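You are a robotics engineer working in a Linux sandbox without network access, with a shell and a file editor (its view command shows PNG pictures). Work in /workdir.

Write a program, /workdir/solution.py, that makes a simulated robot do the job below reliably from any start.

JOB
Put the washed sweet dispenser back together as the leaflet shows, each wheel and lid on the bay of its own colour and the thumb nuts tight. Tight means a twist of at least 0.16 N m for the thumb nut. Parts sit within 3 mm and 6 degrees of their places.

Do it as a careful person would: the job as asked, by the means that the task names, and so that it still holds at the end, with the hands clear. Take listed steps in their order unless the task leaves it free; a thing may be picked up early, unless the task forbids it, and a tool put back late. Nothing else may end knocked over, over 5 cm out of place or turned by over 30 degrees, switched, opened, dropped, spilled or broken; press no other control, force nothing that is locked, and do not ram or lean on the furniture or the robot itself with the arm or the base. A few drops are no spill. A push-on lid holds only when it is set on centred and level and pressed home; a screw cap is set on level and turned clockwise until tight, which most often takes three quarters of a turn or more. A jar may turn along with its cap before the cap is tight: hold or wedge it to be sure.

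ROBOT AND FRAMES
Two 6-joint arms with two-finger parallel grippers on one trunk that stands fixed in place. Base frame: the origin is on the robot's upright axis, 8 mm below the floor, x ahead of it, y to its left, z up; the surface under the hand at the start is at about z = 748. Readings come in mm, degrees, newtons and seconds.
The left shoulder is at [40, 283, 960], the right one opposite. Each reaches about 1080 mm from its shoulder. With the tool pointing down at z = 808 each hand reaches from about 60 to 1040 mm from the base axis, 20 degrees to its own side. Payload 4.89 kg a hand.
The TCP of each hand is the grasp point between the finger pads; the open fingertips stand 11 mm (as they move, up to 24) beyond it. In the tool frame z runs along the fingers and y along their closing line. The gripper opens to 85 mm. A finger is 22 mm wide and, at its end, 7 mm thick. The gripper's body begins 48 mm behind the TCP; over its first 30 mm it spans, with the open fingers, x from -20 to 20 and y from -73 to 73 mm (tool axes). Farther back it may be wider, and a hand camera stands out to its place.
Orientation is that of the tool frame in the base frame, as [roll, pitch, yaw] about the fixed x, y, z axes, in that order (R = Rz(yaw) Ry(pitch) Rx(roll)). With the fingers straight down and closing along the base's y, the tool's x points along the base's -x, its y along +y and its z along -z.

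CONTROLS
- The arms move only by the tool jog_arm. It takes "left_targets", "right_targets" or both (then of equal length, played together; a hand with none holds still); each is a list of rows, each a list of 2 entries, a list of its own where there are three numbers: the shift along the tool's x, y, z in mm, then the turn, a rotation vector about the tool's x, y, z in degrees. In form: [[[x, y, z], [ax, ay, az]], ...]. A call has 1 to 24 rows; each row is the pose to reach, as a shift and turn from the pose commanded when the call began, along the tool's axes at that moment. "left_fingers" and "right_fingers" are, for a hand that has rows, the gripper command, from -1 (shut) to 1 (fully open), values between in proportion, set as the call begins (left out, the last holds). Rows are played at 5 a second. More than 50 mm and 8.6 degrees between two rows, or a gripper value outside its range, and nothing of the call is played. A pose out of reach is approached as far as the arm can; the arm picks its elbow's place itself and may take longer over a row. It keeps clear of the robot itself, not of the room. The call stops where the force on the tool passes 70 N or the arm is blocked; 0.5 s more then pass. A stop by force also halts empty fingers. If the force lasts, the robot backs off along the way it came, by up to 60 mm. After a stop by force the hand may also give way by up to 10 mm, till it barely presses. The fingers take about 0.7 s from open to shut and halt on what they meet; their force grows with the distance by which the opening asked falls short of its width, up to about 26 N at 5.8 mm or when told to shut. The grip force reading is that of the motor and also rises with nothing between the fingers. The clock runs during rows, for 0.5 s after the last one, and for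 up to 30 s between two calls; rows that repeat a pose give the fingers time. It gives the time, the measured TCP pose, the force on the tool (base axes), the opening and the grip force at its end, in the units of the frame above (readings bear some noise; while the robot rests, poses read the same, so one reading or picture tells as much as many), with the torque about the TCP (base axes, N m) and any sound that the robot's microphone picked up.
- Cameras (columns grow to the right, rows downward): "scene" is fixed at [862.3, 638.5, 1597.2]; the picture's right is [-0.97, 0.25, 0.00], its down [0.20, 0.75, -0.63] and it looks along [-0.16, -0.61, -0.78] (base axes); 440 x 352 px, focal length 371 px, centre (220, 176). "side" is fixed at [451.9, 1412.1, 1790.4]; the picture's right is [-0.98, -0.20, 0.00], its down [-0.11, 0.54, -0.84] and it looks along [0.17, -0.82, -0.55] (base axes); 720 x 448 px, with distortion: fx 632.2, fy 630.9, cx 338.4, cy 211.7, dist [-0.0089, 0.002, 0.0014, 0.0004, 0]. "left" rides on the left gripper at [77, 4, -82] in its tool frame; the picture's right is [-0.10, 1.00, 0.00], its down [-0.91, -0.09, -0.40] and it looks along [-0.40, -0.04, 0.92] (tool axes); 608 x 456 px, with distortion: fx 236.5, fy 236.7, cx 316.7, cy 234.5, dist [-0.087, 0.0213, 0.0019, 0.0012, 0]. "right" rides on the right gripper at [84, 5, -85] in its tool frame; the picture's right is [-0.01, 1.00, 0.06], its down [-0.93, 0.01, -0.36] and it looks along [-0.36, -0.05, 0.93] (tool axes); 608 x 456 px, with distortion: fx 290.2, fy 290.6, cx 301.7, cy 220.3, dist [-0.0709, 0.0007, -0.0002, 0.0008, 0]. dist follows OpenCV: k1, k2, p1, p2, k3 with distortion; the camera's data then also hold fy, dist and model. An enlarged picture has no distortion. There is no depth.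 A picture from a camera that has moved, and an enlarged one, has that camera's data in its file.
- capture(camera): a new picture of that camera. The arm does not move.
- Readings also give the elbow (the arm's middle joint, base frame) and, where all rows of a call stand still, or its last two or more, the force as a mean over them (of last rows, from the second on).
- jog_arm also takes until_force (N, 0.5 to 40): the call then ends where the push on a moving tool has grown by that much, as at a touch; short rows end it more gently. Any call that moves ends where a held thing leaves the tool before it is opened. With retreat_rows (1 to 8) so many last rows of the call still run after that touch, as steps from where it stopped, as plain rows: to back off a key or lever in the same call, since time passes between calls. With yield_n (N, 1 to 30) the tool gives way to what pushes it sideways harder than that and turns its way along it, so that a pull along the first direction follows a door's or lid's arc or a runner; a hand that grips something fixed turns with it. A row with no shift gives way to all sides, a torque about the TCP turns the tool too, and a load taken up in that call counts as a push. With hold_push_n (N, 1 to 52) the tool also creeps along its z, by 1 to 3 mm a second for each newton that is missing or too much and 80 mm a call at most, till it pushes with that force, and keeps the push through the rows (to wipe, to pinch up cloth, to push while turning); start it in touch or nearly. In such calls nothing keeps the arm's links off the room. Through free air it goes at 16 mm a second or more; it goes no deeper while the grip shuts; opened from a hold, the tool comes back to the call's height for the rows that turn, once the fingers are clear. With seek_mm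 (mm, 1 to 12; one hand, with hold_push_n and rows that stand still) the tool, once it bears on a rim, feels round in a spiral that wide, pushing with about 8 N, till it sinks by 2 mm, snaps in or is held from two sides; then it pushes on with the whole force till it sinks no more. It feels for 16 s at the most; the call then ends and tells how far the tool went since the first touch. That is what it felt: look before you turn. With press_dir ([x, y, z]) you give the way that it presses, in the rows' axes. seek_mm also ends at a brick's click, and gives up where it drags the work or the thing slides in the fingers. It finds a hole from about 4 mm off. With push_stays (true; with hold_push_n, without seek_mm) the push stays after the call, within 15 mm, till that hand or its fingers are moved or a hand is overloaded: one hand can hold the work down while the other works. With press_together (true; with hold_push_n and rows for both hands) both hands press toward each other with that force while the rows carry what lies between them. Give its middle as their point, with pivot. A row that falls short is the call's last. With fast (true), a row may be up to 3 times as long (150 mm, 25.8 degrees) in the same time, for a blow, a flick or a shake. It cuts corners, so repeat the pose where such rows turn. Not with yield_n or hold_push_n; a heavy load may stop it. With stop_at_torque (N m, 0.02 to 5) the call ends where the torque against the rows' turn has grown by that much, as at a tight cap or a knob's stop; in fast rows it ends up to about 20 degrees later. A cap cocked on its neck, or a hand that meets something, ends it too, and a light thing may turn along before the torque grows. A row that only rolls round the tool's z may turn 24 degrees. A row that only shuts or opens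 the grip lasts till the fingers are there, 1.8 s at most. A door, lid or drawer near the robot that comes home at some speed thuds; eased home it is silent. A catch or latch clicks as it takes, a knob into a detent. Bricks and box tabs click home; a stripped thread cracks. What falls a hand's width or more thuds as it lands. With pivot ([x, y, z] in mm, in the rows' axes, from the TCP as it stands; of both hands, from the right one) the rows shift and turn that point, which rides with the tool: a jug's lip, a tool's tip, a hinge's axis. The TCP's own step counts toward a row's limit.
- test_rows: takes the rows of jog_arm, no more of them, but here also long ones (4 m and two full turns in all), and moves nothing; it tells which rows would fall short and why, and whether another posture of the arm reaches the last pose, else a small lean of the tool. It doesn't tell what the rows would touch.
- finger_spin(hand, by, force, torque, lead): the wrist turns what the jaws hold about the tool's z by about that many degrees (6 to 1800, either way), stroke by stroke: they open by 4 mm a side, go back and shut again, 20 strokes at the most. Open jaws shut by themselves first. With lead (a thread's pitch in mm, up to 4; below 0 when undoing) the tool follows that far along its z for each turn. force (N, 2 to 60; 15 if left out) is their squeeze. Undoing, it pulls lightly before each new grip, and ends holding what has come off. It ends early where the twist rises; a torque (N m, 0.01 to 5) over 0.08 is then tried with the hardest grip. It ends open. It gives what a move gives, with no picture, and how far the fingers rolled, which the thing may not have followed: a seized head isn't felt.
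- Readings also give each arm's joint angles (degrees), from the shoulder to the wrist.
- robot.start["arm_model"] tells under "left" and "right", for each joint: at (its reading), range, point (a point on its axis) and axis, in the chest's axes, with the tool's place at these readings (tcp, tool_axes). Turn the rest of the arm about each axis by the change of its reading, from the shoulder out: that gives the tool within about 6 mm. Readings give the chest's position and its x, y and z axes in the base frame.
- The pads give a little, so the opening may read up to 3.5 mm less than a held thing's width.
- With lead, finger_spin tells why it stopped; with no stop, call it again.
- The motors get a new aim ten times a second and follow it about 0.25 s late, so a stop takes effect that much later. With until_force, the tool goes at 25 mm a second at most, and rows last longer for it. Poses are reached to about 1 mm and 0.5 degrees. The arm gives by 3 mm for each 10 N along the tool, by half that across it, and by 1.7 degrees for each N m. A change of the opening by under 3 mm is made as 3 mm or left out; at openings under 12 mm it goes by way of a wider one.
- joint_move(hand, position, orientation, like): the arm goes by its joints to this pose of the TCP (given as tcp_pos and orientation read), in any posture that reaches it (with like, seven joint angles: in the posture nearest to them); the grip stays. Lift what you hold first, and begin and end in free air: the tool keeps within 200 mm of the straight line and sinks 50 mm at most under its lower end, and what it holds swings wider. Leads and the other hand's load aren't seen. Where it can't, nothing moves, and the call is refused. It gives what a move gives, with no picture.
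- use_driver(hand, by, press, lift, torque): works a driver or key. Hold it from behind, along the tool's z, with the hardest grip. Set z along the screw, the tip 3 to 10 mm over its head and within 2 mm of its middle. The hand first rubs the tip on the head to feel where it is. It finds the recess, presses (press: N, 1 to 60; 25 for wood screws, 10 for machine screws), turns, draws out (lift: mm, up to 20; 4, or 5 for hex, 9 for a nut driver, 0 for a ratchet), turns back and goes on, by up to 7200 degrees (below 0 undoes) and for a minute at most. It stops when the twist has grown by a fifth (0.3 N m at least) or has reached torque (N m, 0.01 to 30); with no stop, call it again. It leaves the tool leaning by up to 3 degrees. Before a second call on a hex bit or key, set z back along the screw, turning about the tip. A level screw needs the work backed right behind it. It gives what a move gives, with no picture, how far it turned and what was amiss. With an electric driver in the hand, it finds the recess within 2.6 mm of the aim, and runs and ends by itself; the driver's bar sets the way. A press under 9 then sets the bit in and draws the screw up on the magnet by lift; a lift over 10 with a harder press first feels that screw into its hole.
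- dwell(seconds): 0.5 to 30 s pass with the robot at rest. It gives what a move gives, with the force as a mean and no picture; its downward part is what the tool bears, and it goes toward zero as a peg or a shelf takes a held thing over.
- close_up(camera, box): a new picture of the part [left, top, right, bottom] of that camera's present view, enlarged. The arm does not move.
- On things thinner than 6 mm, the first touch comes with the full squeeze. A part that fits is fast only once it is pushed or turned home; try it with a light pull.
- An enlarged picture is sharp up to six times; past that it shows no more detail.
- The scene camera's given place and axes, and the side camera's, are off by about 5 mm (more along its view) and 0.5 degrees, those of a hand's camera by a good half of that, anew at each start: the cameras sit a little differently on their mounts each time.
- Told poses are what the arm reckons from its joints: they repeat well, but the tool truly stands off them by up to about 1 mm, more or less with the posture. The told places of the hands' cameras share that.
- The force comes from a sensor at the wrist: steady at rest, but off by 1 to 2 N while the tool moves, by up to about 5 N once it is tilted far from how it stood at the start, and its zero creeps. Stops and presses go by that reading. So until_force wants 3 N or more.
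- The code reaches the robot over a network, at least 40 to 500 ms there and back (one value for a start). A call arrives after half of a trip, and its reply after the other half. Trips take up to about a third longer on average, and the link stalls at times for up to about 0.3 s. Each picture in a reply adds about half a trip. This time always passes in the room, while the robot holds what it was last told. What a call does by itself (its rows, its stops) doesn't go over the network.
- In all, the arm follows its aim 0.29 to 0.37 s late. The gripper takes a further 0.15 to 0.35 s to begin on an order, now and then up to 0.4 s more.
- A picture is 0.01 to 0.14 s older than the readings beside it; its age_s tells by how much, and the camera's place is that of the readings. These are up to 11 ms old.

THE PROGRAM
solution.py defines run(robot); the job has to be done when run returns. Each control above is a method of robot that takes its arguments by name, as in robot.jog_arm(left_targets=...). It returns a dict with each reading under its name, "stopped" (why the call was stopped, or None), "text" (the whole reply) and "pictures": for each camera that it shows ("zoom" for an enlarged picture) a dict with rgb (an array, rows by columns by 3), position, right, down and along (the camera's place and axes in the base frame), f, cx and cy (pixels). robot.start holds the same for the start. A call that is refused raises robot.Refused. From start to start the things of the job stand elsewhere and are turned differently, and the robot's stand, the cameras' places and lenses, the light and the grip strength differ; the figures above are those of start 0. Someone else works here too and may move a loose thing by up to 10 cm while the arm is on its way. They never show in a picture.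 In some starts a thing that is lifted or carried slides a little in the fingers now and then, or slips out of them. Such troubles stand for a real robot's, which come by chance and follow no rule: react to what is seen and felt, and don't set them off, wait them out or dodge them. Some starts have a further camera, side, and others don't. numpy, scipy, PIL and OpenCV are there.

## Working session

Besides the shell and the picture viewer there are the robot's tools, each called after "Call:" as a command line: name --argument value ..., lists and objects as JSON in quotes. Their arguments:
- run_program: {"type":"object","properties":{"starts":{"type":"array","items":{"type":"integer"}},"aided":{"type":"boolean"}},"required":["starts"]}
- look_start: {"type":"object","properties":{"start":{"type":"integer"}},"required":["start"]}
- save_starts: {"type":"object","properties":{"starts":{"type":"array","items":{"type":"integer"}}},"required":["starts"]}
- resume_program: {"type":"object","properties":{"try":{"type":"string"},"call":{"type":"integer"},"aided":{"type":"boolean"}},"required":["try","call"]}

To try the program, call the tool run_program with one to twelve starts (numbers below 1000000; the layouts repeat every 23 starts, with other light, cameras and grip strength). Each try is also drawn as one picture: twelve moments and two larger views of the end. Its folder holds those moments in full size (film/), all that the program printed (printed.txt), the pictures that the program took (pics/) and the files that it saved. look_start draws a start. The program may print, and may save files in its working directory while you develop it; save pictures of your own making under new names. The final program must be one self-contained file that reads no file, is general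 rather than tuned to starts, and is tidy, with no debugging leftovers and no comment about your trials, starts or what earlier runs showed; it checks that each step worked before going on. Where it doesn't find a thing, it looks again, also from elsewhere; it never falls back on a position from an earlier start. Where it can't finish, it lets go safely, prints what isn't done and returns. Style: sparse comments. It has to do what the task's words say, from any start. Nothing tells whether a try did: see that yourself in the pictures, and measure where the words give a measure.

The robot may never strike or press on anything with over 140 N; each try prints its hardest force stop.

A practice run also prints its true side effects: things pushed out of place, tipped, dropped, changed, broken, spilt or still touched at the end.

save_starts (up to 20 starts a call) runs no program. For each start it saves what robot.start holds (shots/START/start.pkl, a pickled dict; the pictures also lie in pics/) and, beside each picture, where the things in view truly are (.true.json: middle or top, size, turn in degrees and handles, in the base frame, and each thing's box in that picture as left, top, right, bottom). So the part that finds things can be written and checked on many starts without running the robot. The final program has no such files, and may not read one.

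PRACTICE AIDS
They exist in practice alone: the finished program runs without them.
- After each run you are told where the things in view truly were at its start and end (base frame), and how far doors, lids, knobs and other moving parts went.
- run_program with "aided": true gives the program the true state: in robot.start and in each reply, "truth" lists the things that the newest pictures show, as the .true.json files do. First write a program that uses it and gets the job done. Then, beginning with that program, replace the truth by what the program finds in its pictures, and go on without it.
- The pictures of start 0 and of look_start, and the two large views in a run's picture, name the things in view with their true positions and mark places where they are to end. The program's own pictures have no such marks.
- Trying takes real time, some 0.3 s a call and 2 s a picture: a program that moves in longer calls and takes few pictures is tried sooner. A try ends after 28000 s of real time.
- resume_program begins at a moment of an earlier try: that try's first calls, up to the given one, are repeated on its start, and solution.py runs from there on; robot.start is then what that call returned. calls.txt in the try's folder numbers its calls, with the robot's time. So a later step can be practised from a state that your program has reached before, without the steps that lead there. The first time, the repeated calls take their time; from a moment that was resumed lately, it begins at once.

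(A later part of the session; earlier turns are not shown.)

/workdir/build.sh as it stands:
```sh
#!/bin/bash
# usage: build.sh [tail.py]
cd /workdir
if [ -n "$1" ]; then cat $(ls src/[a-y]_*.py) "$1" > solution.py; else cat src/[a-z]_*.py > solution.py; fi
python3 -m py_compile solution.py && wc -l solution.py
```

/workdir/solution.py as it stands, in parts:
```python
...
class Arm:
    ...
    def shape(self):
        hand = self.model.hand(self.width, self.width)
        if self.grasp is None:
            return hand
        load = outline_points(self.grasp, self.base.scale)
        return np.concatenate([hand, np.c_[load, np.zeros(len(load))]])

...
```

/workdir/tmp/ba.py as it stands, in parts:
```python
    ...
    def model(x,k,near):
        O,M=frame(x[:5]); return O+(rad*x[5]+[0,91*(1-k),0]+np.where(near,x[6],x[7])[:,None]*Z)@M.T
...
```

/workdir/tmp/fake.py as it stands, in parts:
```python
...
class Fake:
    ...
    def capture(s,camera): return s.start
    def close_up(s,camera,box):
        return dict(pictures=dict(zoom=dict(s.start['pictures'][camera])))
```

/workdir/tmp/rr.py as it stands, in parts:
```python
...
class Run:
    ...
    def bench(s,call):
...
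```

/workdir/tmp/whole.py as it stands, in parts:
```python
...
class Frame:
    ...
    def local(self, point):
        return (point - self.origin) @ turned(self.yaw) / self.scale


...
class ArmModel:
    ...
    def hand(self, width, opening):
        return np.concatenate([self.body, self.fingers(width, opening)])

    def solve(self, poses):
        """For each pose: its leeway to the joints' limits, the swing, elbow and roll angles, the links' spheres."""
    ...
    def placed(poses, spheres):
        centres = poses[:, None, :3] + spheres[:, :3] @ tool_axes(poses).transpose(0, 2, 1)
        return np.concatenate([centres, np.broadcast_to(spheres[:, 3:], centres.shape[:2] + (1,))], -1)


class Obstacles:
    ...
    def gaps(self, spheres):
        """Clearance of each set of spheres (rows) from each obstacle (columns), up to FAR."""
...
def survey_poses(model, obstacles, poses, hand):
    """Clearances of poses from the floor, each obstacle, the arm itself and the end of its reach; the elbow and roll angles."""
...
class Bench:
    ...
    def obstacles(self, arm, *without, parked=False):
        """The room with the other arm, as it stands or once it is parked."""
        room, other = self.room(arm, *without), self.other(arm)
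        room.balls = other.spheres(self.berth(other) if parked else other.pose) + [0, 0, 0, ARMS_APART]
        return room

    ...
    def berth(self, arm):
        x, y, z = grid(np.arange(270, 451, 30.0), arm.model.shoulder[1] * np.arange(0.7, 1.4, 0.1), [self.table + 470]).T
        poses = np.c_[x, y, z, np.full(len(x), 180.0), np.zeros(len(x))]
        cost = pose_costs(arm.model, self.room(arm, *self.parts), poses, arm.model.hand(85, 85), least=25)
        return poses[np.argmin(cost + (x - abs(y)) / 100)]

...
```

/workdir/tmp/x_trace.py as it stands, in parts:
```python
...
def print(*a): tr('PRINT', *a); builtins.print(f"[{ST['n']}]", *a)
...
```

View /workdir/runs/025_start120/film.png

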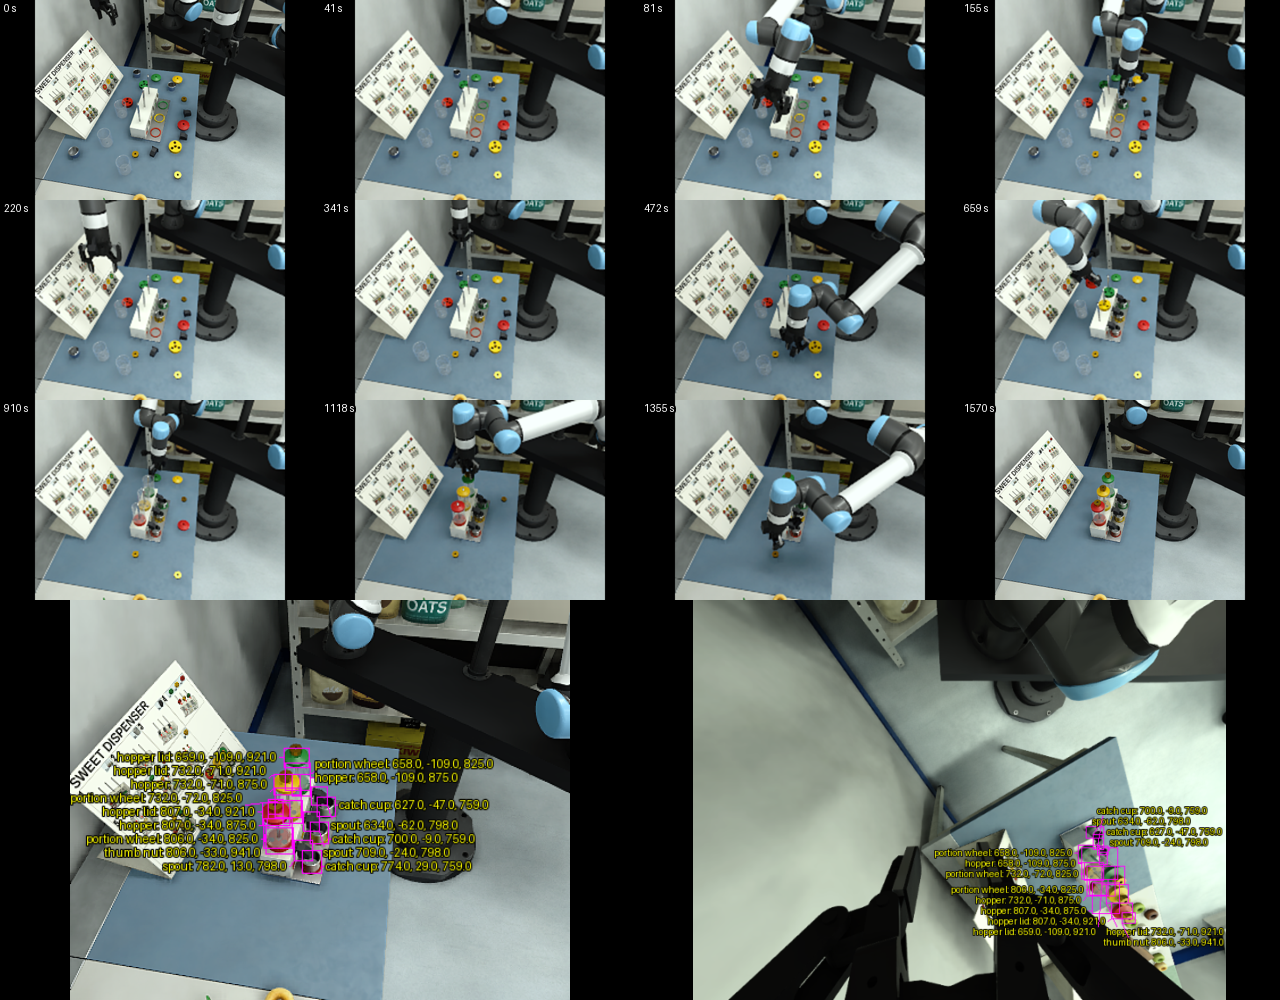

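```bash
cd /workdir; cp solution.py tmp/sol_025.py; for s in 120 121 123 124 127 130; do echo == $s; grep -E "PRINT|SURVEY|EXAM|leant|thud|cpu" runs/025_start$s/trace.txt | cut -c1-220; grep finger_spin runs/025_start$s/trace.txt | grep -c "rose to the torque"; done; ls runs/025_start120; cat tmp/stats.py
```

```text
== 120
[49 89s] SURVEY 18 Frame(origin=array([700.8,  -8.3, 733.3]), yaw=np.float64(296.91791562455387), scale=np.float64(0.9177144580380786)) leaflet 1.09 h0.69 h0.66 c0.79 h0.63 s0.82 c0.75 w0.94 w0.90 s0.76 c0.69 w0.86 s0.74
[85 198s] PRINT Setback: a hopper has been moved.
[108 264s]   EXAM [1006.6  -71.8  733.3] {'hopper'} [('hopper', 0, 3, '0.66', '')]
[108 264s] SURVEY 18 Frame(origin=array([700.8,  -8.3, 733.3]), yaw=np.float64(296.91791562455387), scale=np.float64(0.9177144580380786)) leaflet 1.09 h0.66 h0.66 h0.65 w0.93 w0.93 w0.93 c0.72 s0.77 s0.75 l0.93 s0.74 l0.
[124 294s] PRINT Setback: a part has left the fingers.
[148 354s]   EXAM [ 547.7 -280.8  733.3] {'cup'} [('cup', 0, 1, '0.71', '')]
[148 354s] SURVEY 18 Frame(origin=array([700.8,  -8.3, 733.3]), yaw=np.float64(296.91791562455387), scale=np.float64(0.9177144580380786)) leaflet 1.09 c0.71 h0.67 h0.65 h0.64 w0.94 w0.93 w0.92 s0.80 l0.96 s0.77 s0.75 l0.
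[295 706s] PRINT Setback: a part has left the fingers.
[321 763s]   EXAM [ 805.  -166.3  733.3] {'hopper'} [('hopper', 0, 0, '0.65', '')]
[321 763s] SURVEY 18 Frame(origin=array([700.8,  -8.3, 733.3]), yaw=np.float64(296.91791562455387), scale=np.float64(0.9177144580380786)) leaflet 1.09 h0.65 h0.67 h0.63 l0.95 l0.89 l0.87 n0.89 n0.85 n0.84
[512 1570s] PRINT The dispenser is assembled.
[512 1570s] cpu 149.056735806
3
== 121
[51 107s] SURVEY 18 Frame(origin=array([ 736.8, -181.4,  736.6]), yaw=np.float64(345.77607382880535), scale=np.float64(0.95184315853436)) leaflet 1.08 h0.69 h0.68 c0.80 s0.85 c0.77 s0.84 h0.63 s0.82 w0.93 w0.93 w0.92 l0.
[371 1344s] PRINT The dispenser is assembled.
[371 1344s] cpu 74.305605964
3
== 123
[57 150s] SURVEY 18 Frame(origin=array([762.4, -73.9, 736.8]), yaw=np.float64(338.05514501656046), scale=np.float64(0.9081234791965056)) leaflet 1.10 h0.67 c0.78 s0.83 w0.94 s0.82 h0.60 w0.92 c0.72 h0.57 c0.70 w0.88 s0.7
[78 231s] PRINT Setback: the cup is not where it was.
[102 302s]   EXAM [ 652.3 -258.2  736.8] {'cup'} [('cup', 0, 0, '0.81', '')]
[102 302s] SURVEY 18 Frame(origin=array([762.4, -73.9, 736.8]), yaw=np.float64(338.05514501656046), scale=np.float64(0.9081234791965056)) leaflet 1.10 c0.81 h0.70 s0.85 h0.62 w0.94 c0.75 w0.93 s0.81 w0.91 l0.94 s0.76 h0.
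[490 1611s] PRINT The dispenser is assembled.
[490 1611s] cpu 109.471950967
2
== 124
[51 122s] SURVEY 18 Frame(origin=array([759.5, 123.1, 742.3]), yaw=np.float64(6.970977917730337), scale=np.float64(0.9794461363736706)) leaflet 1.05 h0.65 c0.77 w0.95 s0.83 c0.75 c0.75 s0.80 s0.78 h0.58 w0.89 w0.89 l0.92
[122 322s] PRINT Setback: the spout is not where it was.
[151 412s]   EXAM [688.9  17.  742.3] {'spout'} [('spout', 0, 15, '0.81', '')]
[151 412s] SURVEY 18 Frame(origin=array([759.5, 123.1, 742.3]), yaw=np.float64(6.970977917730337), scale=np.float64(0.9794461363736706)) leaflet 1.05 s0.81 h0.65 s0.83 w0.95 h0.60 w0.88 w0.88 l0.93 l0.92 h0.53 l0.86 n0.8
[299 836s] PRINT Setback: a part has left the fingers.
[317 876s]   EXAM [ 996.5 -210.6  742.3] {'hopper'} []
[325 901s]   EXAM [677.7 431.4 742.3] {'hopper'} [('hopper', 90, 19, '0.45', '')]
[325 901s] SURVEY 18 Frame(origin=array([759.5, 123.1, 742.3]), yaw=np.float64(6.970977917730337), scale=np.float64(0.9794461363736706)) leaflet 1.05 h0.45 h0.66 l0.93 l0.92 l0.86 n0.88 n0.86 n0.73
[348 963s]   EXAM [650.8  89.8 786.5] ['hopper'] [('hopper', 0, 1, '0.64', '')]
[511 1914s] PRINT The dispenser is assembled.
[511 1914s] cpu 125.824628642
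3
== 127
[51 108s] SURVEY 18 Frame(origin=array([609. , 166.7, 731.5]), yaw=np.float64(305.828631789831), scale=np.float64(0.9841355091813265)) leaflet 1.03 c0.79 c0.76 w0.93 w0.93 c0.72 s0.78 h0.54 w0.86 s0.72 h0.50 s0.70 h0.49 
[158 382s] PRINT Setback: the wheel is not where it was.
[183 443s]   EXAM [774.1 286.5 731.5] {'wheel'} [('wheel', 0, 64, '0.84', '')]
[183 443s] SURVEY 18 Frame(origin=array([609. , 166.7, 731.5]), yaw=np.float64(305.828631789831), scale=np.float64(0.9841355091813265)) leaflet 1.03 w0.84 w0.93 h0.61 w0.92 h0.52 l0.88 h0.50 l0.85 l0.85 n0.95 n0.79 n0.77
[406 1481s] PRINT The dispenser is assembled.
[406 1481s] cpu 95.883199152
3
== 130
[50 106s] SURVEY 18 Frame(origin=array([649.7, 139.2, 736.1]), yaw=np.float64(292.3626367932193), scale=np.float64(0.9203098979030865)) leaflet 1.07 h0.68 s0.83 c0.75 c0.75 h0.62 s0.81 w0.93 h0.59 w0.90 c0.71 l0.95 w0.89
[369 1301s] PRINT The dispenser is assembled.
[369 1301s] cpu 81.511204146
3
calls.txt
film
film.png
pics
printed.txt
rec.pkl
solution.py
trace.txt
import re,glob,sys,numpy as np
S={};H={};Dn={}
for f in sorted(sum((glob.glob(f'/workdir/runs/{g}_*/trace.txt') for g in sys.argv[1:]),[])):
    L=open(f).read().split('\n')
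    for i,l in enumerate(L):
        m=re.search(r'seen (\w+) ([-\d.]+)',l)
        if m and 'jog_arm' in L[i-1] and 'seen' not in L[i+1]: S.setdefault(m[1],[]).append((float(m[2]),'!' if 'PRINT' in L[i+1] else ''))
        m=re.search(r'in hand (\w+) ([-\d.]+)',l)
        if m: H.setdefault(m[1],[]).append(float(m[2]))
        m=re.search(r'down (\w+) \[(.*)\]',l)
        if m: Dn.setdefault(m[1],[]).append([float(x) for x in m[2].split()])
for k in S: print(k,'pick',' '.join(f'{a}{b}' for a,b in sorted(S[k])[:12]),'| hand',sorted(H[k])[:4],'| down',np.min(Dn[k],0),np.max(Dn[k],0))
```

Call:
run_program --starts '[131,132,133,134,125,126]'

```text
start 131: the program ran to its end; ended at 1431 s after 389 calls; force stops 0; side effects: none; picture: runs/026_start131/film.png
truly, at the start (base frame, mm): catch cup middle [402.0, -354.0, 766.0], turned 156.0 degrees; spout middle [721.0, -101.0, 765.0], turned -161.0 degrees; portion wheel middle [563.0, -118.0, 758.0], turned -150.0 degrees; hopper middle [854.0, -445.0, 792.0], turned -144.0 degrees; hopper lid middle [414.0, -73.0, 760.0], turned -120.0 degrees; catch cup middle [838.0, -338.0, 766.0], turned -84.0 degrees; spout middle [680.0, -135.0, 765.0], turned 172.0 degrees; portion wheel middle [952.0, -133.0, 758.0], turned -131.0 degrees; hopper middle [583.0, -420.0, 792.0], turned -77.0 degrees; hopper lid middle [435.0, -276.0, 760.0], turned 89.0 degrees; catch cup middle [396.0, -138.0, 766.0], turned 13.0 degrees; spout middle [645.0, -78.0, 765.0], turned 164.0 degrees; portion wheel middle [760.0, -431.0, 758.0], turned -112.0 degrees; hopper middle [921.0, -492.0, 792.0], turned 77.0 degrees; hopper lid middle [807.0, -115.0, 760.0], turned 59.0 degrees; thumb nut middle [470.0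, -167.0, 757.0], turned -128.0 degrees
truly, at the end (base frame, mm): catch cup middle [663.0, -222.0, 774.0], turned 161.0 degrees; spout middle [662.0, -241.0, 815.0], turned 175.0 degrees; portion wheel middle [743.0, -304.0, 843.0], turned 174.0 degrees; hopper middle [743.0, -303.0, 895.0], turned -139.0 degrees; hopper lid middle [742.0, -304.0, 943.0], turned -116.0 degrees; catch cup middle [750.0, -230.0, 774.0], turned -39.0 degrees; spout middle [749.0, -249.0, 815.0], turned 175.0 degrees; portion wheel middle [658.0, -295.0, 843.0], turned 175.0 degrees; hopper middle [571.0, -287.0, 895.0], turned -72.0 degrees; hopper lid middle [656.0, -295.0, 943.0], turned 93.0 degrees; catch cup middle [578.0, -213.0, 774.0], turned 17.0 degrees; spout middle [576.0, -233.0, 815.0], turned 175.0 degrees; portion wheel middle [570.0, -287.0, 843.0], turned -67.0 degrees; hopper middle [657.0, -295.0, 895.0], turned 81.0 degrees; hopper lid middle [570.0, -287.0, 943.0], turned 63.0 degrees; thumb nut middle [743.0, -304.0, 964.0], turned 3.0 degrees
[389] The dispenser is assembled.
rods [[743.0, -304.0], [657.0, -295.0], [571.0, -287.0]] yaw 175 z [774, 815, 842, 895, 943, 963]

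start 132: the program ran to its end; ended at 1250 s after 396 calls; force stops 0; side effects: none; picture: runs/026_start132/film.png
truly, at the start (base frame, mm): catch cup middle [501.0, -339.0, 763.0], turned 1.0 degrees; spout middle [405.0, -44.0, 762.0], turned 117.0 degrees; portion wheel middle [566.0, -200.0, 755.0], turned 136.0 degrees; hopper middle [855.0, 0.0, 789.0], turned 172.0 degrees; hopper lid middle [852.0, 209.0, 758.0], turned -177.0 degrees; catch cup middle [782.0, 327.0, 763.0], turned 107.0 degrees; spout middle [533.0, 160.0, 762.0], turned -126.0 degrees; portion wheel middle [775.0, 176.0, 755.0], turned -59.0 degrees; hopper middle [455.0, -198.0, 789.0], turned -159.0 degrees; hopper lid middle [342.0, -102.0, 758.0], turned 112.0 degrees; catch cup middle [257.0, 9.0, 763.0], turned -21.0 degrees; spout middle [473.0, 97.0, 762.0], turned -142.0 degrees; portion wheel middle [601.0, 196.0, 755.0], turned 136.0 degrees; hopper middle [1016.0, 56.0, 789.0], turned -75.0 degrees; hopper lid middle [457.0, -78.0, 758.0], turned 128.0 degrees; thumb nut middle [670.0, 304.0, 754.0], turned 59.0 degrees
truly, at the end (base frame, mm): catch cup middle [659.0, 126.0, 771.0], turned 0.0 degrees; spout middle [604.0, 57.0, 812.0], turned -141.0 degrees; portion wheel middle [706.0, 69.0, 840.0], turned -139.0 degrees; hopper middle [638.0, 15.0, 893.0], turned 168.0 degrees; hopper lid middle [705.0, 69.0, 941.0], turned -177.0 degrees; catch cup middle [525.0, 18.0, 771.0], turned 87.0 degrees; spout middle [537.0, 3.0, 812.0], turned -141.0 degrees; portion wheel middle [639.0, 15.0, 840.0], turned -15.0 degrees; hopper middle [572.0, -40.0, 893.0], turned -160.0 degrees; hopper lid middle [638.0, 15.0, 941.0], turned 111.0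 degrees; catch cup middle [592.0, 71.0, 771.0], turned -62.0 degrees; spout middle [671.0, 112.0, 812.0], turned -141.0 degrees; portion wheel middle [571.0, -39.0, 840.0], turned 98.0 degrees; hopper middle [706.0, 70.0, 893.0], turned -90.0 degrees; hopper lid middle [572.0, -40.0, 941.0], turned 127.0 degrees; thumb nut middle [572.0, -39.0, 961.0], turned 64.0 degrees
[255] Setback: a part has left the fingers.
[396] The dispenser is assembled.
rods [[706.0, 69.0], [638.0, 15.0], [571.0, -40.0]] yaw -141 z [771, 812, 839, 892, 940, 960]

start 133: the program ran to its end; ended at 1620 s after 497 calls; force stops 0; side effects: none; picture: runs/026_start133/film.png
truly, at the start (base frame, mm): catch cup middle [615.0, 48.0, 766.0], turned -65.0 degrees; spout middle [670.0, 349.0, 765.0], turned -2.0 degrees; portion wheel middle [966.0, 65.0, 758.0], turned -66.0 degrees; hopper middle [841.0, 318.0, 790.0], turned -172.0 degrees; hopper lid middle [617.0, 298.0, 761.0], turned -35.0 degrees; catch cup middle [890.0, -206.0, 766.0], turned -91.0 degrees; spout middle [672.0, 31.0, 765.0], turned -79.0 degrees; portion wheel middle [739.0, 300.0, 758.0], turned -169.0 degrees; hopper middle [998.0, -126.0, 790.0], turned 110.0 degrees; hopper lid middle [857.0, -149.0, 761.0], turned -136.0 degrees; catch cup middle [701.0, -228.0, 766.0], turned 167.0 degrees; spout middle [708.0, -155.0, 765.0], turned -99.0 degrees; portion wheel middle [637.0, 191.0, 758.0], turned 177.0 degrees; hopper middle [951.0, 348.0, 790.0], turned 171.0 degrees; hopper lid middle [651.0, 112.0, 761.0], turned 173.0 degrees; thumb nut middle [628.0, -2.0, 757.0], turned 25.0 degrees
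truly, at the end (base frame, mm): catch cup middle [761.0, 65.0, 773.0], turned -17.0 degrees; spout middle [777.0, 67.0, 811.0], turned -82.0 degrees; portion wheel middle [816.0, 155.0, 837.0], turned -82.0 degrees; hopper middle [816.0, 154.0, 886.0], turned -174.0 degrees; hopper lid middle [816.0, 154.0, 930.0], turned -57.0 degrees; catch cup middle [773.0, -14.0, 773.0], turned -73.0 degrees; spout middle [765.0, 147.0, 811.0], turned -82.0 degrees; portion wheel middle [828.0, 75.0, 837.0], turned 158.0 degrees; hopper middle [839.0, -4.0, 886.0], turned 118.0 degrees; hopper lid middle [828.0, 75.0, 930.0], turned -138.0 degrees; catch cup middle [749.0, 143.0, 773.0], turned 165.0 degrees; spout middle [789.0, -12.0, 811.0], turned -82.0 degrees; portion wheel middle [839.0, -4.0, 837.0], turned 159.0 degrees; hopper middle [827.0, 75.0, 886.0], turned 169.0 degrees; hopper lid middle [839.0, -4.0, 930.0], turned 172.0 degrees; thumb nut middle [839.0, -4.0, 949.0], turned 115.0 degrees
[184] Setback: the wheel is not where it was.
[497] The dispenser is assembled.
rods [[816.0, 154.0], [828.0, 75.0], [840.0, -4.0]] yaw -81 z [774, 811, 837, 885, 930, 948]

start 134: the program ran to its end; ended at 1384 s after 431 calls; force stops 0; side effects: none; picture: runs/026_start134/film.png
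truly, at the start (base frame, mm): catch cup middle [684.0, 91.0, 750.0], turned 8.0 degrees; spout middle [836.0, 36.0, 749.0], turned 159.0 degrees; portion wheel middle [468.0, -30.0, 743.0], turned 87.0 degrees; hopper middle [1000.0, 80.0, 775.0], turned 177.0 degrees; hopper lid middle [372.0, -1.0, 745.0], turned 46.0 degrees; catch cup middle [374.0, -146.0, 750.0], turned -96.0 degrees; spout middle [895.0, -24.0, 749.0], turned -103.0 degrees; portion wheel middle [986.0, -169.0, 743.0], turned 62.0 degrees; hopper middle [412.0, -265.0, 775.0], turned -131.0 degrees; hopper lid middle [682.0, -224.0, 745.0], turned 88.0 degrees; catch cup middle [601.0, -244.0, 750.0], turned 39.0 degrees; spout middle [630.0, 16.0, 749.0], turned 171.0 degrees; portion wheel middle [432.0, 74.0, 743.0], turned -129.0 degrees; hopper middle [921.0, 81.0, 775.0], turned 84.0 degrees; hopper lid middle [806.0, -230.0, 745.0], turned 85.0 degrees; thumb nut middle [782.0, 65.0, 742.0], turned -1.0 degrees
truly, at the end (base frame, mm): catch cup middle [671.0, -54.0, 758.0], turned 11.0 degrees; spout middle [590.0, -75.0, 796.0], turned -177.0 degrees; portion wheel middle [756.0, -119.0, 823.0], turned 63.0 degrees; hopper middle [593.0, -126.0, 873.0], turned 149.0 degrees; hopper lid middle [756.0, -119.0, 918.0], turned 48.0 degrees; catch cup middle [589.0, -56.0, 758.0], turned -100.0 degrees; spout middle [754.0, -67.0, 796.0], turned -177.0 degrees; portion wheel middle [674.0, -122.0, 823.0], turned 61.0 degrees; hopper middle [674.0, -123.0, 873.0], turned -129.0 degrees; hopper lid middle [674.0, -123.0, 918.0], turned 90.0 degrees; catch cup middle [753.0, -49.0, 758.0], turned 23.0 degrees; spout middle [672.0, -71.0, 796.0], turned -177.0 degrees; portion wheel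 middle [593.0, -127.0, 823.0], turned 179.0 degrees; hopper middle [756.0, -119.0, 873.0], turned 86.0 degrees; hopper lid middle [593.0, -127.0, 918.0], turned 88.0 degrees; thumb nut middle [592.0, -126.0, 937.0], turned -87.0 degrees
[185] Setback: a part has left the fingers.
[431] The dispenser is assembled.
rods [[756.0, -118.0], [674.0, -122.0], [593.0, -126.0]] yaw -177 z [759, 797, 823, 873, 918, 937]

start 125: the program ran to its end; ended at 1430 s after 419 calls; force stops 0; side effects: none; picture: runs/026_start125/film.png
truly, at the start (base frame, mm): catch cup middle [631.0, -141.0, 758.0], turned 38.0 degrees; spout middle [692.0, 178.0, 757.0], turned -157.0 degrees; portion wheel middle [938.0, 156.0, 750.0], turned 34.0 degrees; hopper middle [982.0, -151.0, 783.0], turned -169.0 degrees; hopper lid middle [409.0, 105.0, 752.0], turned 18.0 degrees; catch cup middle [836.0, -148.0, 758.0], turned -92.0 degrees; spout middle [656.0, 142.0, 757.0], turned -163.0 degrees; portion wheel middle [867.0, 49.0, 750.0], turned 120.0 degrees; hopper middle [496.0, -111.0, 783.0], turned 164.0 degrees; hopper lid middle [492.0, 136.0, 752.0], turned 27.0 degrees; catch cup middle [564.0, 118.0, 758.0], turned 158.0 degrees; spout middle [352.0, -79.0, 757.0], turned 14.0 degrees; portion wheel middle [726.0, -148.0, 750.0], turned -143.0 degrees; hopper middle [916.0, -95.0, 783.0], turned 101.0 degrees; hopper lid middle [442.0, -320.0, 752.0], turned 18.0 degrees; thumb nut middle [877.0, 224.0, 749.0], turned -49.0 degrees
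truly, at the end (base frame, mm): catch cup middle [574.0, 18.0, 766.0], turned -99.0 degrees; spout middle [578.0, 1.0, 805.0], turned -167.0 degrees; portion wheel middle [753.0, -12.0, 832.0], turned -46.0 degrees; hopper middle [753.0, -11.0, 883.0], turned -165.0 degrees; hopper lid middle [753.0, -12.0, 929.0], turned 21.0 degrees; catch cup middle [736.0, 58.0, 766.0], turned -76.0 degrees; spout middle [740.0, 40.0, 805.0], turned -167.0 degrees; portion wheel middle [672.0, -31.0, 832.0], turned -46.0 degrees; hopper middle [672.0, -31.0, 883.0], turned 166.0 degrees; hopper lid middle [671.0, -31.0, 929.0], turned 30.0 degrees; catch cup middle [655.0, 38.0, 766.0], turned 152.0 degrees; spout middle [659.0, 20.0, 805.0], turned -167.0 degrees; portion wheel middle [590.0, -50.0, 832.0], turned -43.0 degrees; hopper middle [590.0, -51.0, 883.0], turned 105.0 degrees; hopper lid middle [591.0, -51.0, 929.0], turned 21.0 degrees; thumb nut middle [591.0, -51.0, 949.0], turned -44.0 degrees
[199] Setback: a part has left the fingers.
[419] The dispenser is assembled.
rods [[753.0, -12.0], [671.0, -32.0], [590.0, -51.0]] yaw -167 z [765, 804, 831, 881, 928, 947]

start 126: the program ran to its end; ended at 1546 s after 445 calls; force stops 0; side effects: none; picture: runs/026_start126/film.png
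truly, at the start (base frame, mm): catch cup middle [679.0, -128.0, 751.0], turned -158.0 degrees; spout middle [881.0, -151.0, 750.0], turned 150.0 degrees; portion wheel middle [684.0, 419.0, 743.0], turned -134.0 degrees; hopper middle [943.0, 172.0, 775.0], turned -148.0 degrees; hopper lid middle [603.0, 241.0, 746.0], turned 70.0 degrees; catch cup middle [574.0, 406.0, 751.0], turned 92.0 degrees; spout middle [633.0, 130.0, 750.0], turned -72.0 degrees; portion wheel middle [671.0, 325.0, 743.0], turned -169.0 degrees; hopper middle [871.0, 343.0, 775.0], turned -179.0 degrees; hopper lid middle [839.0, -31.0, 746.0], turned -174.0 degrees; catch cup middle [651.0, 199.0, 751.0], turned 39.0 degrees; spout middle [628.0, -4.0, 750.0], turned -73.0 degrees; portion wheel middle [916.0, -4.0, 743.0], turned 5.0 degrees; hopper middle [836.0, 452.0, 775.0], turned -147.0 degrees; hopper lid middle [1061.0, -97.0, 746.0], turned 126.0 degrees; thumb nut middle [586.0, 153.0, 742.0], turned 151.0 degrees
truly, at the end (base frame, mm): catch cup middle [746.0, 164.0, 759.0], turned -155.0 degrees; spout middle [786.0, 235.0, 796.0], turned -107.0 degrees; portion wheel middle [834.0, 220.0, 823.0], turned -106.0 degrees; hopper middle [787.0, 67.0, 871.0], turned -145.0 degrees; hopper lid middle [835.0, 221.0, 916.0], turned 71.0 degrees; catch cup middle [769.0, 241.0, 759.0], turned 95.0 degrees; spout middle [762.0, 159.0, 796.0], turned -107.0 degrees; portion wheel middle [811.0, 144.0, 823.0], turned -107.0 degrees; hopper middle [834.0, 221.0, 871.0], turned -174.0 degrees; hopper lid middle [811.0, 144.0, 916.0], turned -172.0 degrees; catch cup middle [722.0, 88.0, 759.0], turned 42.0 degrees; spout middle [738.0, 82.0, 796.0], turned -107.0 degrees;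 portion wheel middle [787.0, 67.0, 823.0], turned 13.0 degrees; hopper middle [810.0, 144.0, 871.0], turned -145.0 degrees; hopper lid middle [788.0, 67.0, 916.0], turned 160.0 degrees; thumb nut middle [811.0, 144.0, 934.0], turned -34.0 degrees
[176] Setback: the wheel is not where it was.
[445] The dispenser is assembled.
rods [[834.0, 221.0], [811.0, 144.0], [787.0, 68.0]] yaw -107 z [759, 797, 823, 871, 916, 934]
```

```bash
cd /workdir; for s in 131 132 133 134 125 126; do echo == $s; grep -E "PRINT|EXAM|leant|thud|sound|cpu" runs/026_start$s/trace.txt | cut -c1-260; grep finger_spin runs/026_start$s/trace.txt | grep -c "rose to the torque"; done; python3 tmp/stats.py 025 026
```

```text
== 131
[389 1431s] PRINT The dispenser is assembled.
[389 1431s] cpu 80.697151594
3
== 132
[186 419s]    jog_arm l [ 572.2 -202.6  781.9] F [ 1.2 -3.4  0.8] w 75.3 the left forearm leant on something, up to 56 N | hardest press of base, trunk or arm so far: 54 N
[187 421s]    jog_arm l [ 574.1 -202.8  782.9] F [ 0.9 -3.3  1.9] w 58.9 the left forearm leant on something, up to 64 N | hardest press of base, trunk or arm so far: 54 N
[188 423s]    jog_arm l [ 573.2 -202.7  783.2] F [ 0.9 -2.9  1.8] w 58.9 the left forearm leant on something, up to 15 N | hardest press of base, trunk or arm so far: 54 N
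[189 425s]    jog_arm l [ 572.6 -197.4  867.7] F [ 1.1 -3.1 -0.2] w 58.9 the left forearm leant on something, up to 29 N | hardest press of base, trunk or arm so far: 54 N
[255 586s] PRINT Setback: a part has left the fingers.
[280 639s]   EXAM [852.  217.9 745.5] {'lid'} [('lid', 0, 0, '0.91', '')]
[396 1250s] PRINT The dispenser is assembled.
[396 1250s] cpu 92.349753613
3
== 133
[184 471s] PRINT Setback: the wheel is not where it was.
[208 528s]   EXAM [956.4   1.5 750. ] {'wheel'} [('wheel', 0, 54, '0.86', '')]
[497 1620s] PRINT The dispenser is assembled.
[497 1620s] cpu 104.110755981
2
== 134
[185 408s] PRINT Setback: a part has left the fingers.
[209 465s]   EXAM [428.7  75.3 734.2] {'wheel'} [('wheel', 0, 113, '0.87', '')]
[431 1384s] PRINT The dispenser is assembled.
[431 1384s] cpu 101.365185332
3
== 125
[199 470s] PRINT Setback: a part has left the fingers.
[225 537s]   EXAM [859.8  48.5 739.9] {'wheel'} [('wheel', 0, 108, '0.82', '')]
[419 1430s] PRINT The dispenser is assembled.
[419 1430s] cpu 93.050818058
3
== 126
[176 404s] PRINT Setback: the wheel is not where it was.
[203 466s]   EXAM [980.1  -2.  735.3] {'wheel'} [('wheel', 0, 9, '0.85', '')]
[445 1546s] PRINT The dispenser is assembled.
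[445 1546s] cpu 98.055720131
3
cup pick 0.03! 0.56 0.58 0.61 0.61 0.62 0.62 0.64 0.66 0.66 0.66 0.67 | hand [0.59, 0.61, 0.61, 0.62] | down [-1.  -1.1 -1.5] [1.3 1.1 0.4]
spout pick 0.05! 0.63 0.67 0.68 0.69 0.69 0.69 0.69 0.69 0.69 0.7 0.7 | hand [0.35, 0.36, 0.36, 0.36] | down [-1.1 -0.5 -1.4] [0.9 0.9 2.9]
wheel pick 0.03! 0.03! 0.05! 0.71 0.75 0.75 0.79 0.8 0.82 0.84 0.84 0.85 | hand [0.59, 0.73, 0.74, 0.75] | down [-0.8 -0.8 -0.1] [0.8 0.8 1.8]
hopper pick 0.43 0.48 0.48 0.48 0.53 0.53 0.53 0.54 0.54 0.56 0.57 0.57 | hand [0.3, 0.31, 0.32, 0.32] | down [-0.8 -1.  -0.2] [1.3 1.  1.4]
lid pick 0.69 0.69 0.7 0.71 0.73 0.73 0.75 0.75 0.78 0.79 0.8 0.8 | hand [0.67, 0.7, 0.71, 0.72] | down [-0.9 -0.6 -0.9] [0.7 0.5 1.2]
nut pick 0.77 0.79 0.79 0.8 0.8 0.81 0.81 0.81 0.82 0.82 0.82 0.83 | hand [0.62, 0.62, 0.65, 0.68] | down [-1.3 -1.9 -0.5] [1.  1.5 9.3]
```

```bash
cd /workdir && grep -h "finger_spin" runs/02[56]_*/trace.txt | sed -E 's/.*(w [0-9.]+)//' | sed -E 's/[0-9.]+/N/g' | sort | uniq -c | cut -c1-400; grep -h finger_spin runs/026_start132/trace.txt | cut -c1-420; grep -h -o -E "(sound|microphone)[^|]*" runs/02[56]_*/trace.txt | sort | uniq -c
```

```text
     50  fingers rolled: N | strokes: N
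     31  fingers rolled: N | strokes: N | stopped: the twist at the wrist rose to the torque asked for
      3  hardest press of base, trunk or arm so far: N N | fingers rolled: N | strokes: N
      3  hardest press of base, trunk or arm so far: N N | fingers rolled: N | strokes: N | stopped: the twist at the wrist rose to the torque asked for
[348 848s]    finger_spin l [706.   70.1 979.6] F [ 0.3  0.  -0.1] w 44.8 hardest press of base, trunk or arm so far: 54 N | fingers rolled: 1120.0 | strokes: 7
[349 906s]    finger_spin l [705.7  69.8 977.5] F [ 0.7  0.1 -0.3] w 44.3 hardest press of base, trunk or arm so far: 54 N | fingers rolled: 542.0 | strokes: 6 | stopped: the twist at the wrist rose to the torque asked for
[370 1016s]    finger_spin l [571.8 -38.8 981.5] F [ 0.4  0.1 -0.4] w 44.8 hardest press of base, trunk or arm so far: 54 N | fingers rolled: 1100.0 | strokes: 7
[371 1072s]    finger_spin l [571.8 -38.9 979.7] F [ 0.2  0.1 -0.6] w 42.9 hardest press of base, trunk or arm so far: 54 N | fingers rolled: 564.0 | strokes: 6 | stopped: the twist at the wrist rose to the torque asked for
[392 1184s]    finger_spin l [638.9  15.3 980.6] F [ 0.3  0.1 -0.5] w 45.1 hardest press of base, trunk or arm so far: 54 N | fingers rolled: 1080.0 | strokes: 7
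[393 1242s]    finger_spin l [639.2  15.3 977.7] F [ 0.   0.6 -0.2] w 45.6 hardest press of base, trunk or arm so far: 54 N | fingers rolled: 596.0 | strokes: 6 | stopped: the twist at the wrist rose to the torque asked for
```

```bash
cd /workdir; awk -F'[[ ]' '$2>=178 && $2<=197' runs/026_start132/trace.txt | cut -c1-200; sed -n 184,190p runs/026_start132/calls.txt | cut -c1-200; ls runs/026_start132/film; grep -l "leant" runs/*/trace.txt runs/*/printed.txt; cd tmp; cat > t19.py <<'EOF'
from rr import *
R=Run('026_start132'); b=R.bench(185); 
for c in sorted(R.zooms):
    if 178<c<195: print(c,R.zooms[c])
a=b.arms[1]; z=[R.zooms[c] for c in sorted(R.zooms) if c<=185][-1]
pose=np.r_[574.1,-202.8,782.9,z[1][3:]]
room=b.obstacles(a,parked=True); hand=a.model.hand(59,75)
g,bend,roll=survey_poses(a.model,room,pose[None],hand); print(bend,roll,[(int(j),round(float(g[0,j]),1)) for j in np.argsort(g[0])[:8]],g.shape)
L=a.model.solve(pose[None])[4][0]
H=a.model.placed(pose[None],hand)[0]
for i,s in enumerate(L):
    gg=room.gaps(s[None,None])[0]; d=np.linalg.norm(H[:,:3]-s[:3],axis=1)-H[:,3]-s[3]
    print(i,s.round(),b.base.local(s[:3]).round(),int(np.argmin(gg)),gg.min().round(1),'| hand',int(np.argmin(d)),d.min().round(1))
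print(b.arms[0].pose, b.berth(b.arms[0]))
EOF
python3 t19.py
```

```text
[178 398s]    jog_arm l [635.1  18.8 854.9] F [ 1.6 -0.9 -2.9] w 58.9 stopped in row 2 (left hand): the force on the tool changed by as much as was asked; the commanded pose now lies on the row's line
[178 398s]   down wheel [0.7 0.3 1.5]
[179 399s]    jog_arm l [635.1  18.7 855. ] F [ 1.6 -0.8 -2.8] w 69.1 
[180 402s] MOVE wheel red [ 566.3 -200.2  745.5] -> (0, [706.0, 69.0, 830.0]) left grip [  6.7  -0.   23.9 180.   48. ] cost 23
[181 409s]    jog_arm l [ 521.4 -137.2 1011.6] F [ 1.3 -3.9  0.8] w 75.3 
[182 411s]    jog_arm l [ 573.2 -198.1  869.2] F [ 1.2 -3.9  1.1] w 75.3 
[184 416s]    jog_arm l [ 573.3 -198.3  795.4] F [ 1.3 -3.5  1.1] w 75.3 
[185 416s]   seen wheel 0.91 [-0.4  0.7  0. ] 
[186 419s]    jog_arm l [ 572.2 -202.6  781.9] F [ 1.2 -3.4  0.8] w 75.3 the left forearm leant on something, up to 56 N | hardest press of base, trunk or arm so far: 54 N
[187 421s]    jog_arm l [ 574.1 -202.8  782.9] F [ 0.9 -3.3  1.9] w 58.9 the left forearm leant on something, up to 64 N | hardest press of base, trunk or arm so far: 54 N
[188 423s]    jog_arm l [ 573.2 -202.7  783.2] F [ 0.9 -2.9  1.8] w 58.9 the left forearm leant on something, up to 15 N | hardest press of base, trunk or arm so far: 54 N
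[189 425s]    jog_arm l [ 572.6 -197.4  867.7] F [ 1.1 -3.1 -0.2] w 58.9 the left forearm leant on something, up to 29 N | hardest press of base, trunk or arm so far: 54 N
[190 430s]    jog_arm l [ 702.6   73.5 1021.5] F [ 1.8 -3.  -2.5] w 58.9 hardest press of base, trunk or arm so far: 54 N
[191 432s]    jog_arm l [ 704.8   75.  1021. ] F [ 2.  -3.  -2.4] w 58.9 hardest press of base, trunk or arm so far: 54 N
[192 432s]   in hand wheel 0.82 [ 1.3  0.  -0. ] [ 0.  -0.4 -0. ] 
[193 433s]    jog_arm l [ 703.6   76.2 1020.9] F [ 2.1 -2.6 -3. ] w 58.9 hardest press of base, trunk or arm so far: 54 N
[194 435s]    jog_arm l [ 704.8   75.  1020.7] F [ 2.2 -2.8 -2.5] w 58.9 hardest press of base, trunk or arm so far: 54 N
[195 436s]    jog_arm l [ 704.7   76.1 1020.7] F [ 1.9 -2.6 -2.6] w 58.9 hardest press of base, trunk or arm so far: 54 N
[196 443s]    jog_arm l [704.9  75.8 868.1] F [ 2.4 -2.8 -1.6] w 58.9 hardest press of base, trunk or arm so far: 54 N | stopped in row 16 (left hand): the force on the tool changed by as much as was 
[196 443s]   down wheel [0.7 0.2 1.1]
[197 445s]    jog_arm l [704.1  75.9 868.2] F [ 2.2 -2.8 -2. ] w 69.7 hardest press of base, trunk or arm so far: 54 N
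184 416.3 s jog_arm
185 416.4 s close_up
186 418.8 s jog_arm
187 421.4 s jog_arm
188 422.6 s jog_arm
189 424.9 s jog_arm
190 430.5 s jog_arm
00_0s.png
01_41s.png
02_79s.png
03_128s.png
04_184s.png
05_254s.png
06_358s.png
07_494s.png
08_680s.png
09_848s.png
10_1072s.png
11_1250s.png
runs/020_start7/trace.txt
runs/026_start132/trace.txt
runs/010_start3/printed.txt
183 ('left', array([ 573.2, -198.1,  869.2,  195.8,   48. ]), np.float64(75.3))
185 ('left', array([ 573.3, -198.3,  795.4,  195.8,   48. ]), np.float64(75.3))
192 ('left', array([ 704.8 ,   75.  , 1021.  ,  -81.19,   47.  ]), np.float64(58.9))
[18.14] [-35.73] [(43, 8.6), (31, 15.1), (35, 16.0), (37, 17.1), (0, 22.4), (6, 40.0), (3, 40.0), (2, 40.0)] (1, 60)
0 [ 95. 237. 986.  62.] [-462. -296.  252.] 2 40.0 | hand 73 568.7
1 [136. 212. 997.  62.] [-414. -278.  262.] 2 40.0 | hand 73 525.7
2 [ 178.  187. 1007.   62.] [-366. -261.  273.] 2 40.0 | hand 73 483.7
3 [ 219.  162. 1017.   62.] [-318. -244.  284.] 2 40.0 | hand 46 442.4
4 [ 261.  137. 1027.   62.] [-271. -227.  295.] 2 40.0 | hand 46 398.6
5 [ 302.  112. 1037.   62.] [-223. -210.  305.] 2 40.0 | hand 46 356.0
6 [ 344.   86. 1048.   62.] [-175. -193.  316.] 2 40.0 | hand 46 315.1
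7 [ 343.   85. 1048.   62.] [-175. -194.  316.] 2 40.0 | hand 46 314.5
8 [ 373.  134. 1048.   62.] [-195. -138.  316.] 2 40.0 | hand 46 334.0
9 [ 402.  183. 1048.   62.] [-215.  -81.  316.] 2 40.0 | hand 78 355.6
10 [ 412.  198. 1048.   46.] [-222.  -64.  316.] 2 40.0 | hand 78 378.5
11 [ 439.  182. 1044.   46.] [-190.  -52.  312.] 2 40.0 | hand 78 352.3
12 [ 466.  165. 1041.   46.] [-159.  -41.  309.] 2 40.0 | hand 78 327.0
13 [ 493.  149. 1037.   46.] [-128.  -30.  305.] 2 40.0 | hand 78 302.8
14 [ 520.  132. 1034.   46.] [-97. -19. 301.] 2 40.0 | hand 78 279.8
15 [ 548.  116. 1030.   46.] [-65.  -8. 298.] 2 40.0 | hand 15 256.8
16 [ 575.   99. 1027.   46.] [-34.   4. 294.] 2 40.0 | hand 15 228.9
17 [ 602.   83. 1023.   46.] [ -3.  15. 291.] 2 40.0 | hand 16 200.5
18 [ 629.   66. 1020.   46.] [ 28.  26. 287.] 37 27.9 | hand 17 172.8
19 [ 656.   50. 1016.   46.] [ 60.  37. 283.] 37 17.1 | hand 17 145.0
20 [ 683.   33. 1013.   46.] [ 91.  49. 280.] 35 16.0 | hand 17 118.4
21 [ 710.   17. 1010.   46.] [122.  60. 276.] 35 20.3 | hand 17 93.5
22 [ 738.    0. 1006.   46.] [153.  71. 272.] 35 37.1 | hand 17 71.2
23 [ 765.  -16. 1003.   46.] [185.  82. 269.] 2 40.0 | hand 17 52.6
24 [ 755.   13. 1005.   46.] [154.  94. 271.] 35 35.6 | hand 17 81.7
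25 [ 740.  -12. 1005.   46.] [165.  65. 271.] 2 40.0 | hand 17 59.2
26 [ 725.  -37. 1005.   46.] [175.  36. 271.] 2 40.0 | hand 17 39.5
27 [ 709.  -62. 1005.   46.] [186.   7. 271.] 2 40.0 | hand 17 24.2
28 [ 694.  -87. 1005.   46.] [196. -22. 271.] 2 40.0 | hand 17 15.1
29 [ 679. -112. 1005.   46.] [207. -50. 271.] 2 40.0 | hand 16 12.1
30 [ 672. -108. 1011.   46.] [199. -53. 278.] 2 40.0 | hand 16 22.1
31 [ 693. -121.  993.   46.] [222. -45. 259.] 2 40.0 | hand 16 -7.9
32 [ 713. -133.  975.   46.] [246. -36. 240.] 2 40.0 | hand 16 -37.8
33 [ 734. -146.  957.   46.] [269. -28. 221.] 2 40.0 | hand 16 -67.4
34 [ 754. -158.  939.   46.] [293. -19. 202.] 2 40.0 | hand 16 -76.9
[ 360.1 -545.7 1215.9  180.2    0.1] [ 360.   -545.74 1215.46  180.      0.  ]
```

```bash
cd /workdir && grep -B4 -A2 "leant" runs/020_start7/trace.txt | cut -c1-230; grep -m3 leant runs/010_start3/printed.txt | cut -c1-300; cat tmp/mk_resume.py; cat > tmp/probe.py <<'EOF'
import numpy as np, pickle
def run(robot):
    s=robot.start
    print({k:v for k,v in s.items() if k.startswith('left')})
    out={c:robot.capture(camera=c)['pictures'][c] for c in ('scene','right')}
    try: out['side']=robot.capture(camera='side')['pictures']['side']
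    except Exception as e: print(e)
    for c,p in list(out.items()):
        A=np.stack([p[k] for k in('right','down','along')],1); l=(np.array([700,-20,960])-p['position'])@A
        u,v=p['f']*l[0]/l[2]+p['cx'],p['f']*l[1]/l[2]+p['cy']; h=p['f']*200/l[2]; H,W=p['rgb'].shape[:2]
        try: out['z'+c]=robot.close_up(camera=c,box=[int(max(u-h*4/3,0)),int(max(v-h,0)),int(min(u+h*4/3,W)),int(min(v+h,H))])['pictures']['zoom']
        except Exception as e: print(c,e)
    pickle.dump((s,out),open('probe.pkl','wb'))
EOF
cp tmp/probe.py solution.py
```

```text
[276 752s] MOVE lid red [ 744.1 -267.9  733. ] -> (0, [711.0, -365.0, 926.0]) right grip [ 0.1  0.8 27.7 80.  -6. ] cost 2
[277 758s]    jog_arm r [ 744.3 -266.7  861.1] F [-0.5  0.7  0.5] w 78.7 
[279 763s]    jog_arm r [ 743.9 -266.7  789.2] F [-0.7  0.6  0.6] w 78.7 
[280 763s]   seen lid 0.73 [-0.2 -0.1  0. ] err [-1.1 -0.   0.3] tilt 0 dyaw 6.0
[281 766s]    jog_arm r [ 744.9 -267.8  764.3] F [-0.3  0.4  0.6] w 78.7 the right forearm leant on something, up to 20 N
[282 769s]    jog_arm r [ 743.9 -267.   763.5] F [-0.3  0.3  0.1] w 61.9 the right forearm leant on something, up to 22 N
[283 770s]    jog_arm r [ 744.3 -267.5  763.4] F [0.1 0.6 0.7] w 61.9 the right forearm leant on something, up to 23 N
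[284 773s]    jog_arm r [ 744.3 -266.8  858.1] F [-1.2  0.  -0.1] w 61.9 the right forearm leant on something, up to 21 N
[286 777s]   in hand lid 0.68 [-0.4 -0.  -0.5] [-0.   0.2 -0. ] err [-0.  -0.6  0.7] tilt 0 dyaw 2.7
[289 785s]    jog_arm r [ 711.8 -363.8  957.2] F [-0.3  0.8  1.1] w 61.6 stopped in row 7 (right hand): the force on the tool changed by as much as was asked; the commanded pose now lies on the row's line, as far along as the tool
   TEXT time_s: 235.2 | right_tcp_pos: [882.3, -275.0, 816.8] | right_orientation: [180.0, 0.3, -127.0] | right_contact_force: [0.7, 0.0, -0.2] | right_wrist_torque: [0.01, 0.11, -0.01] | right_width: 0.0 | right_gripper_force: 22.1 | right joints allow a turn about the tool's z of: [220.0, -120.0] 
# usage: mk_resume.py RUNDIR CALL body.py   (body defines go(bench, robot); default: carry on with the job)
import sys,pickle,base64,subprocess,re,zlib
run,call=sys.argv[1],int(sys.argv[2])
R=pickle.load(open(f'/workdir/runs/{run}/rec.pkl','rb'))
st=[r[2] for r in R if r[0]=='start' and 'arm_model' in r[2]]
if st: st=st[0]
else:
    st=pickle.load(open(f"/workdir/shots/{run.split('start')[1]}/start.pkl",'rb'))
    st={k: ({c: {a: b for a, b in p.items() if a != 'rgb'} for c, p in v.items()} if k == 'pictures' else v) for k, v in st.items()}
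st.pop('truth',None)
rec=[r for r in R if r[0] in('move','survey') and r[1]<=call][-1]; print('state of',rec[:2])
blob=base64.b64encode(zlib.compress(pickle.dumps((st,rec[2])))).decode()
body=open(sys.argv[3]).read() if len(sys.argv)>3 else '''def go(b, robot):
    try: return assemble(b)
    except Trouble as e: print('resumed:', e)
    Bench.__init__ = lambda s, r: s.__dict__.update(b.__dict__); plain_run(robot)
'''
open('/workdir/tmp/x_resume.py','w').write(open('/workdir/tmp/x_trace.py').read()+f'''
import base64, zlib
def resumed(robot):
    st, S = pickle.loads(zlib.decompress(base64.b64decode("{blob}")))
    REC[0] = ('start', 0, st); ST['n'] = {call}
    now = robot.start; robot.start = st
    b = Bench.__new__(Bench); b.robot, b.rng = robot, np.random.default_rng(0)
    b.arms = [Arm(robot, s) for s in ('right', 'left')]
    b.parts = [Part(**p) for p in S['parts']]; b.clutter, b.colours, b.surveyed, b.busy, b.room_views = S['clutter'], S['colours'], True, None, []
    b.base, b.mat, b.leaflet = (Frame(*S[k]) for k in ('base', 'mat', 'leaflet')); b.__dict__.update(S.get('more', dict(doubts=[], inspected=set(STEPS[:5]), tight=set())))
    for a in b.arms:
        a.read(now); a.slip, a.base = S['arms'][a.side][0], Frame(*S['arms'][a.side][1])
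    b.busy = min(b.arms, key=lambda a: a.position[2]); ST['bench'] = b
    go(b, robot)
'''+body)
subprocess.run(['/workdir/build.sh','tmp/x_resume.py'])
```

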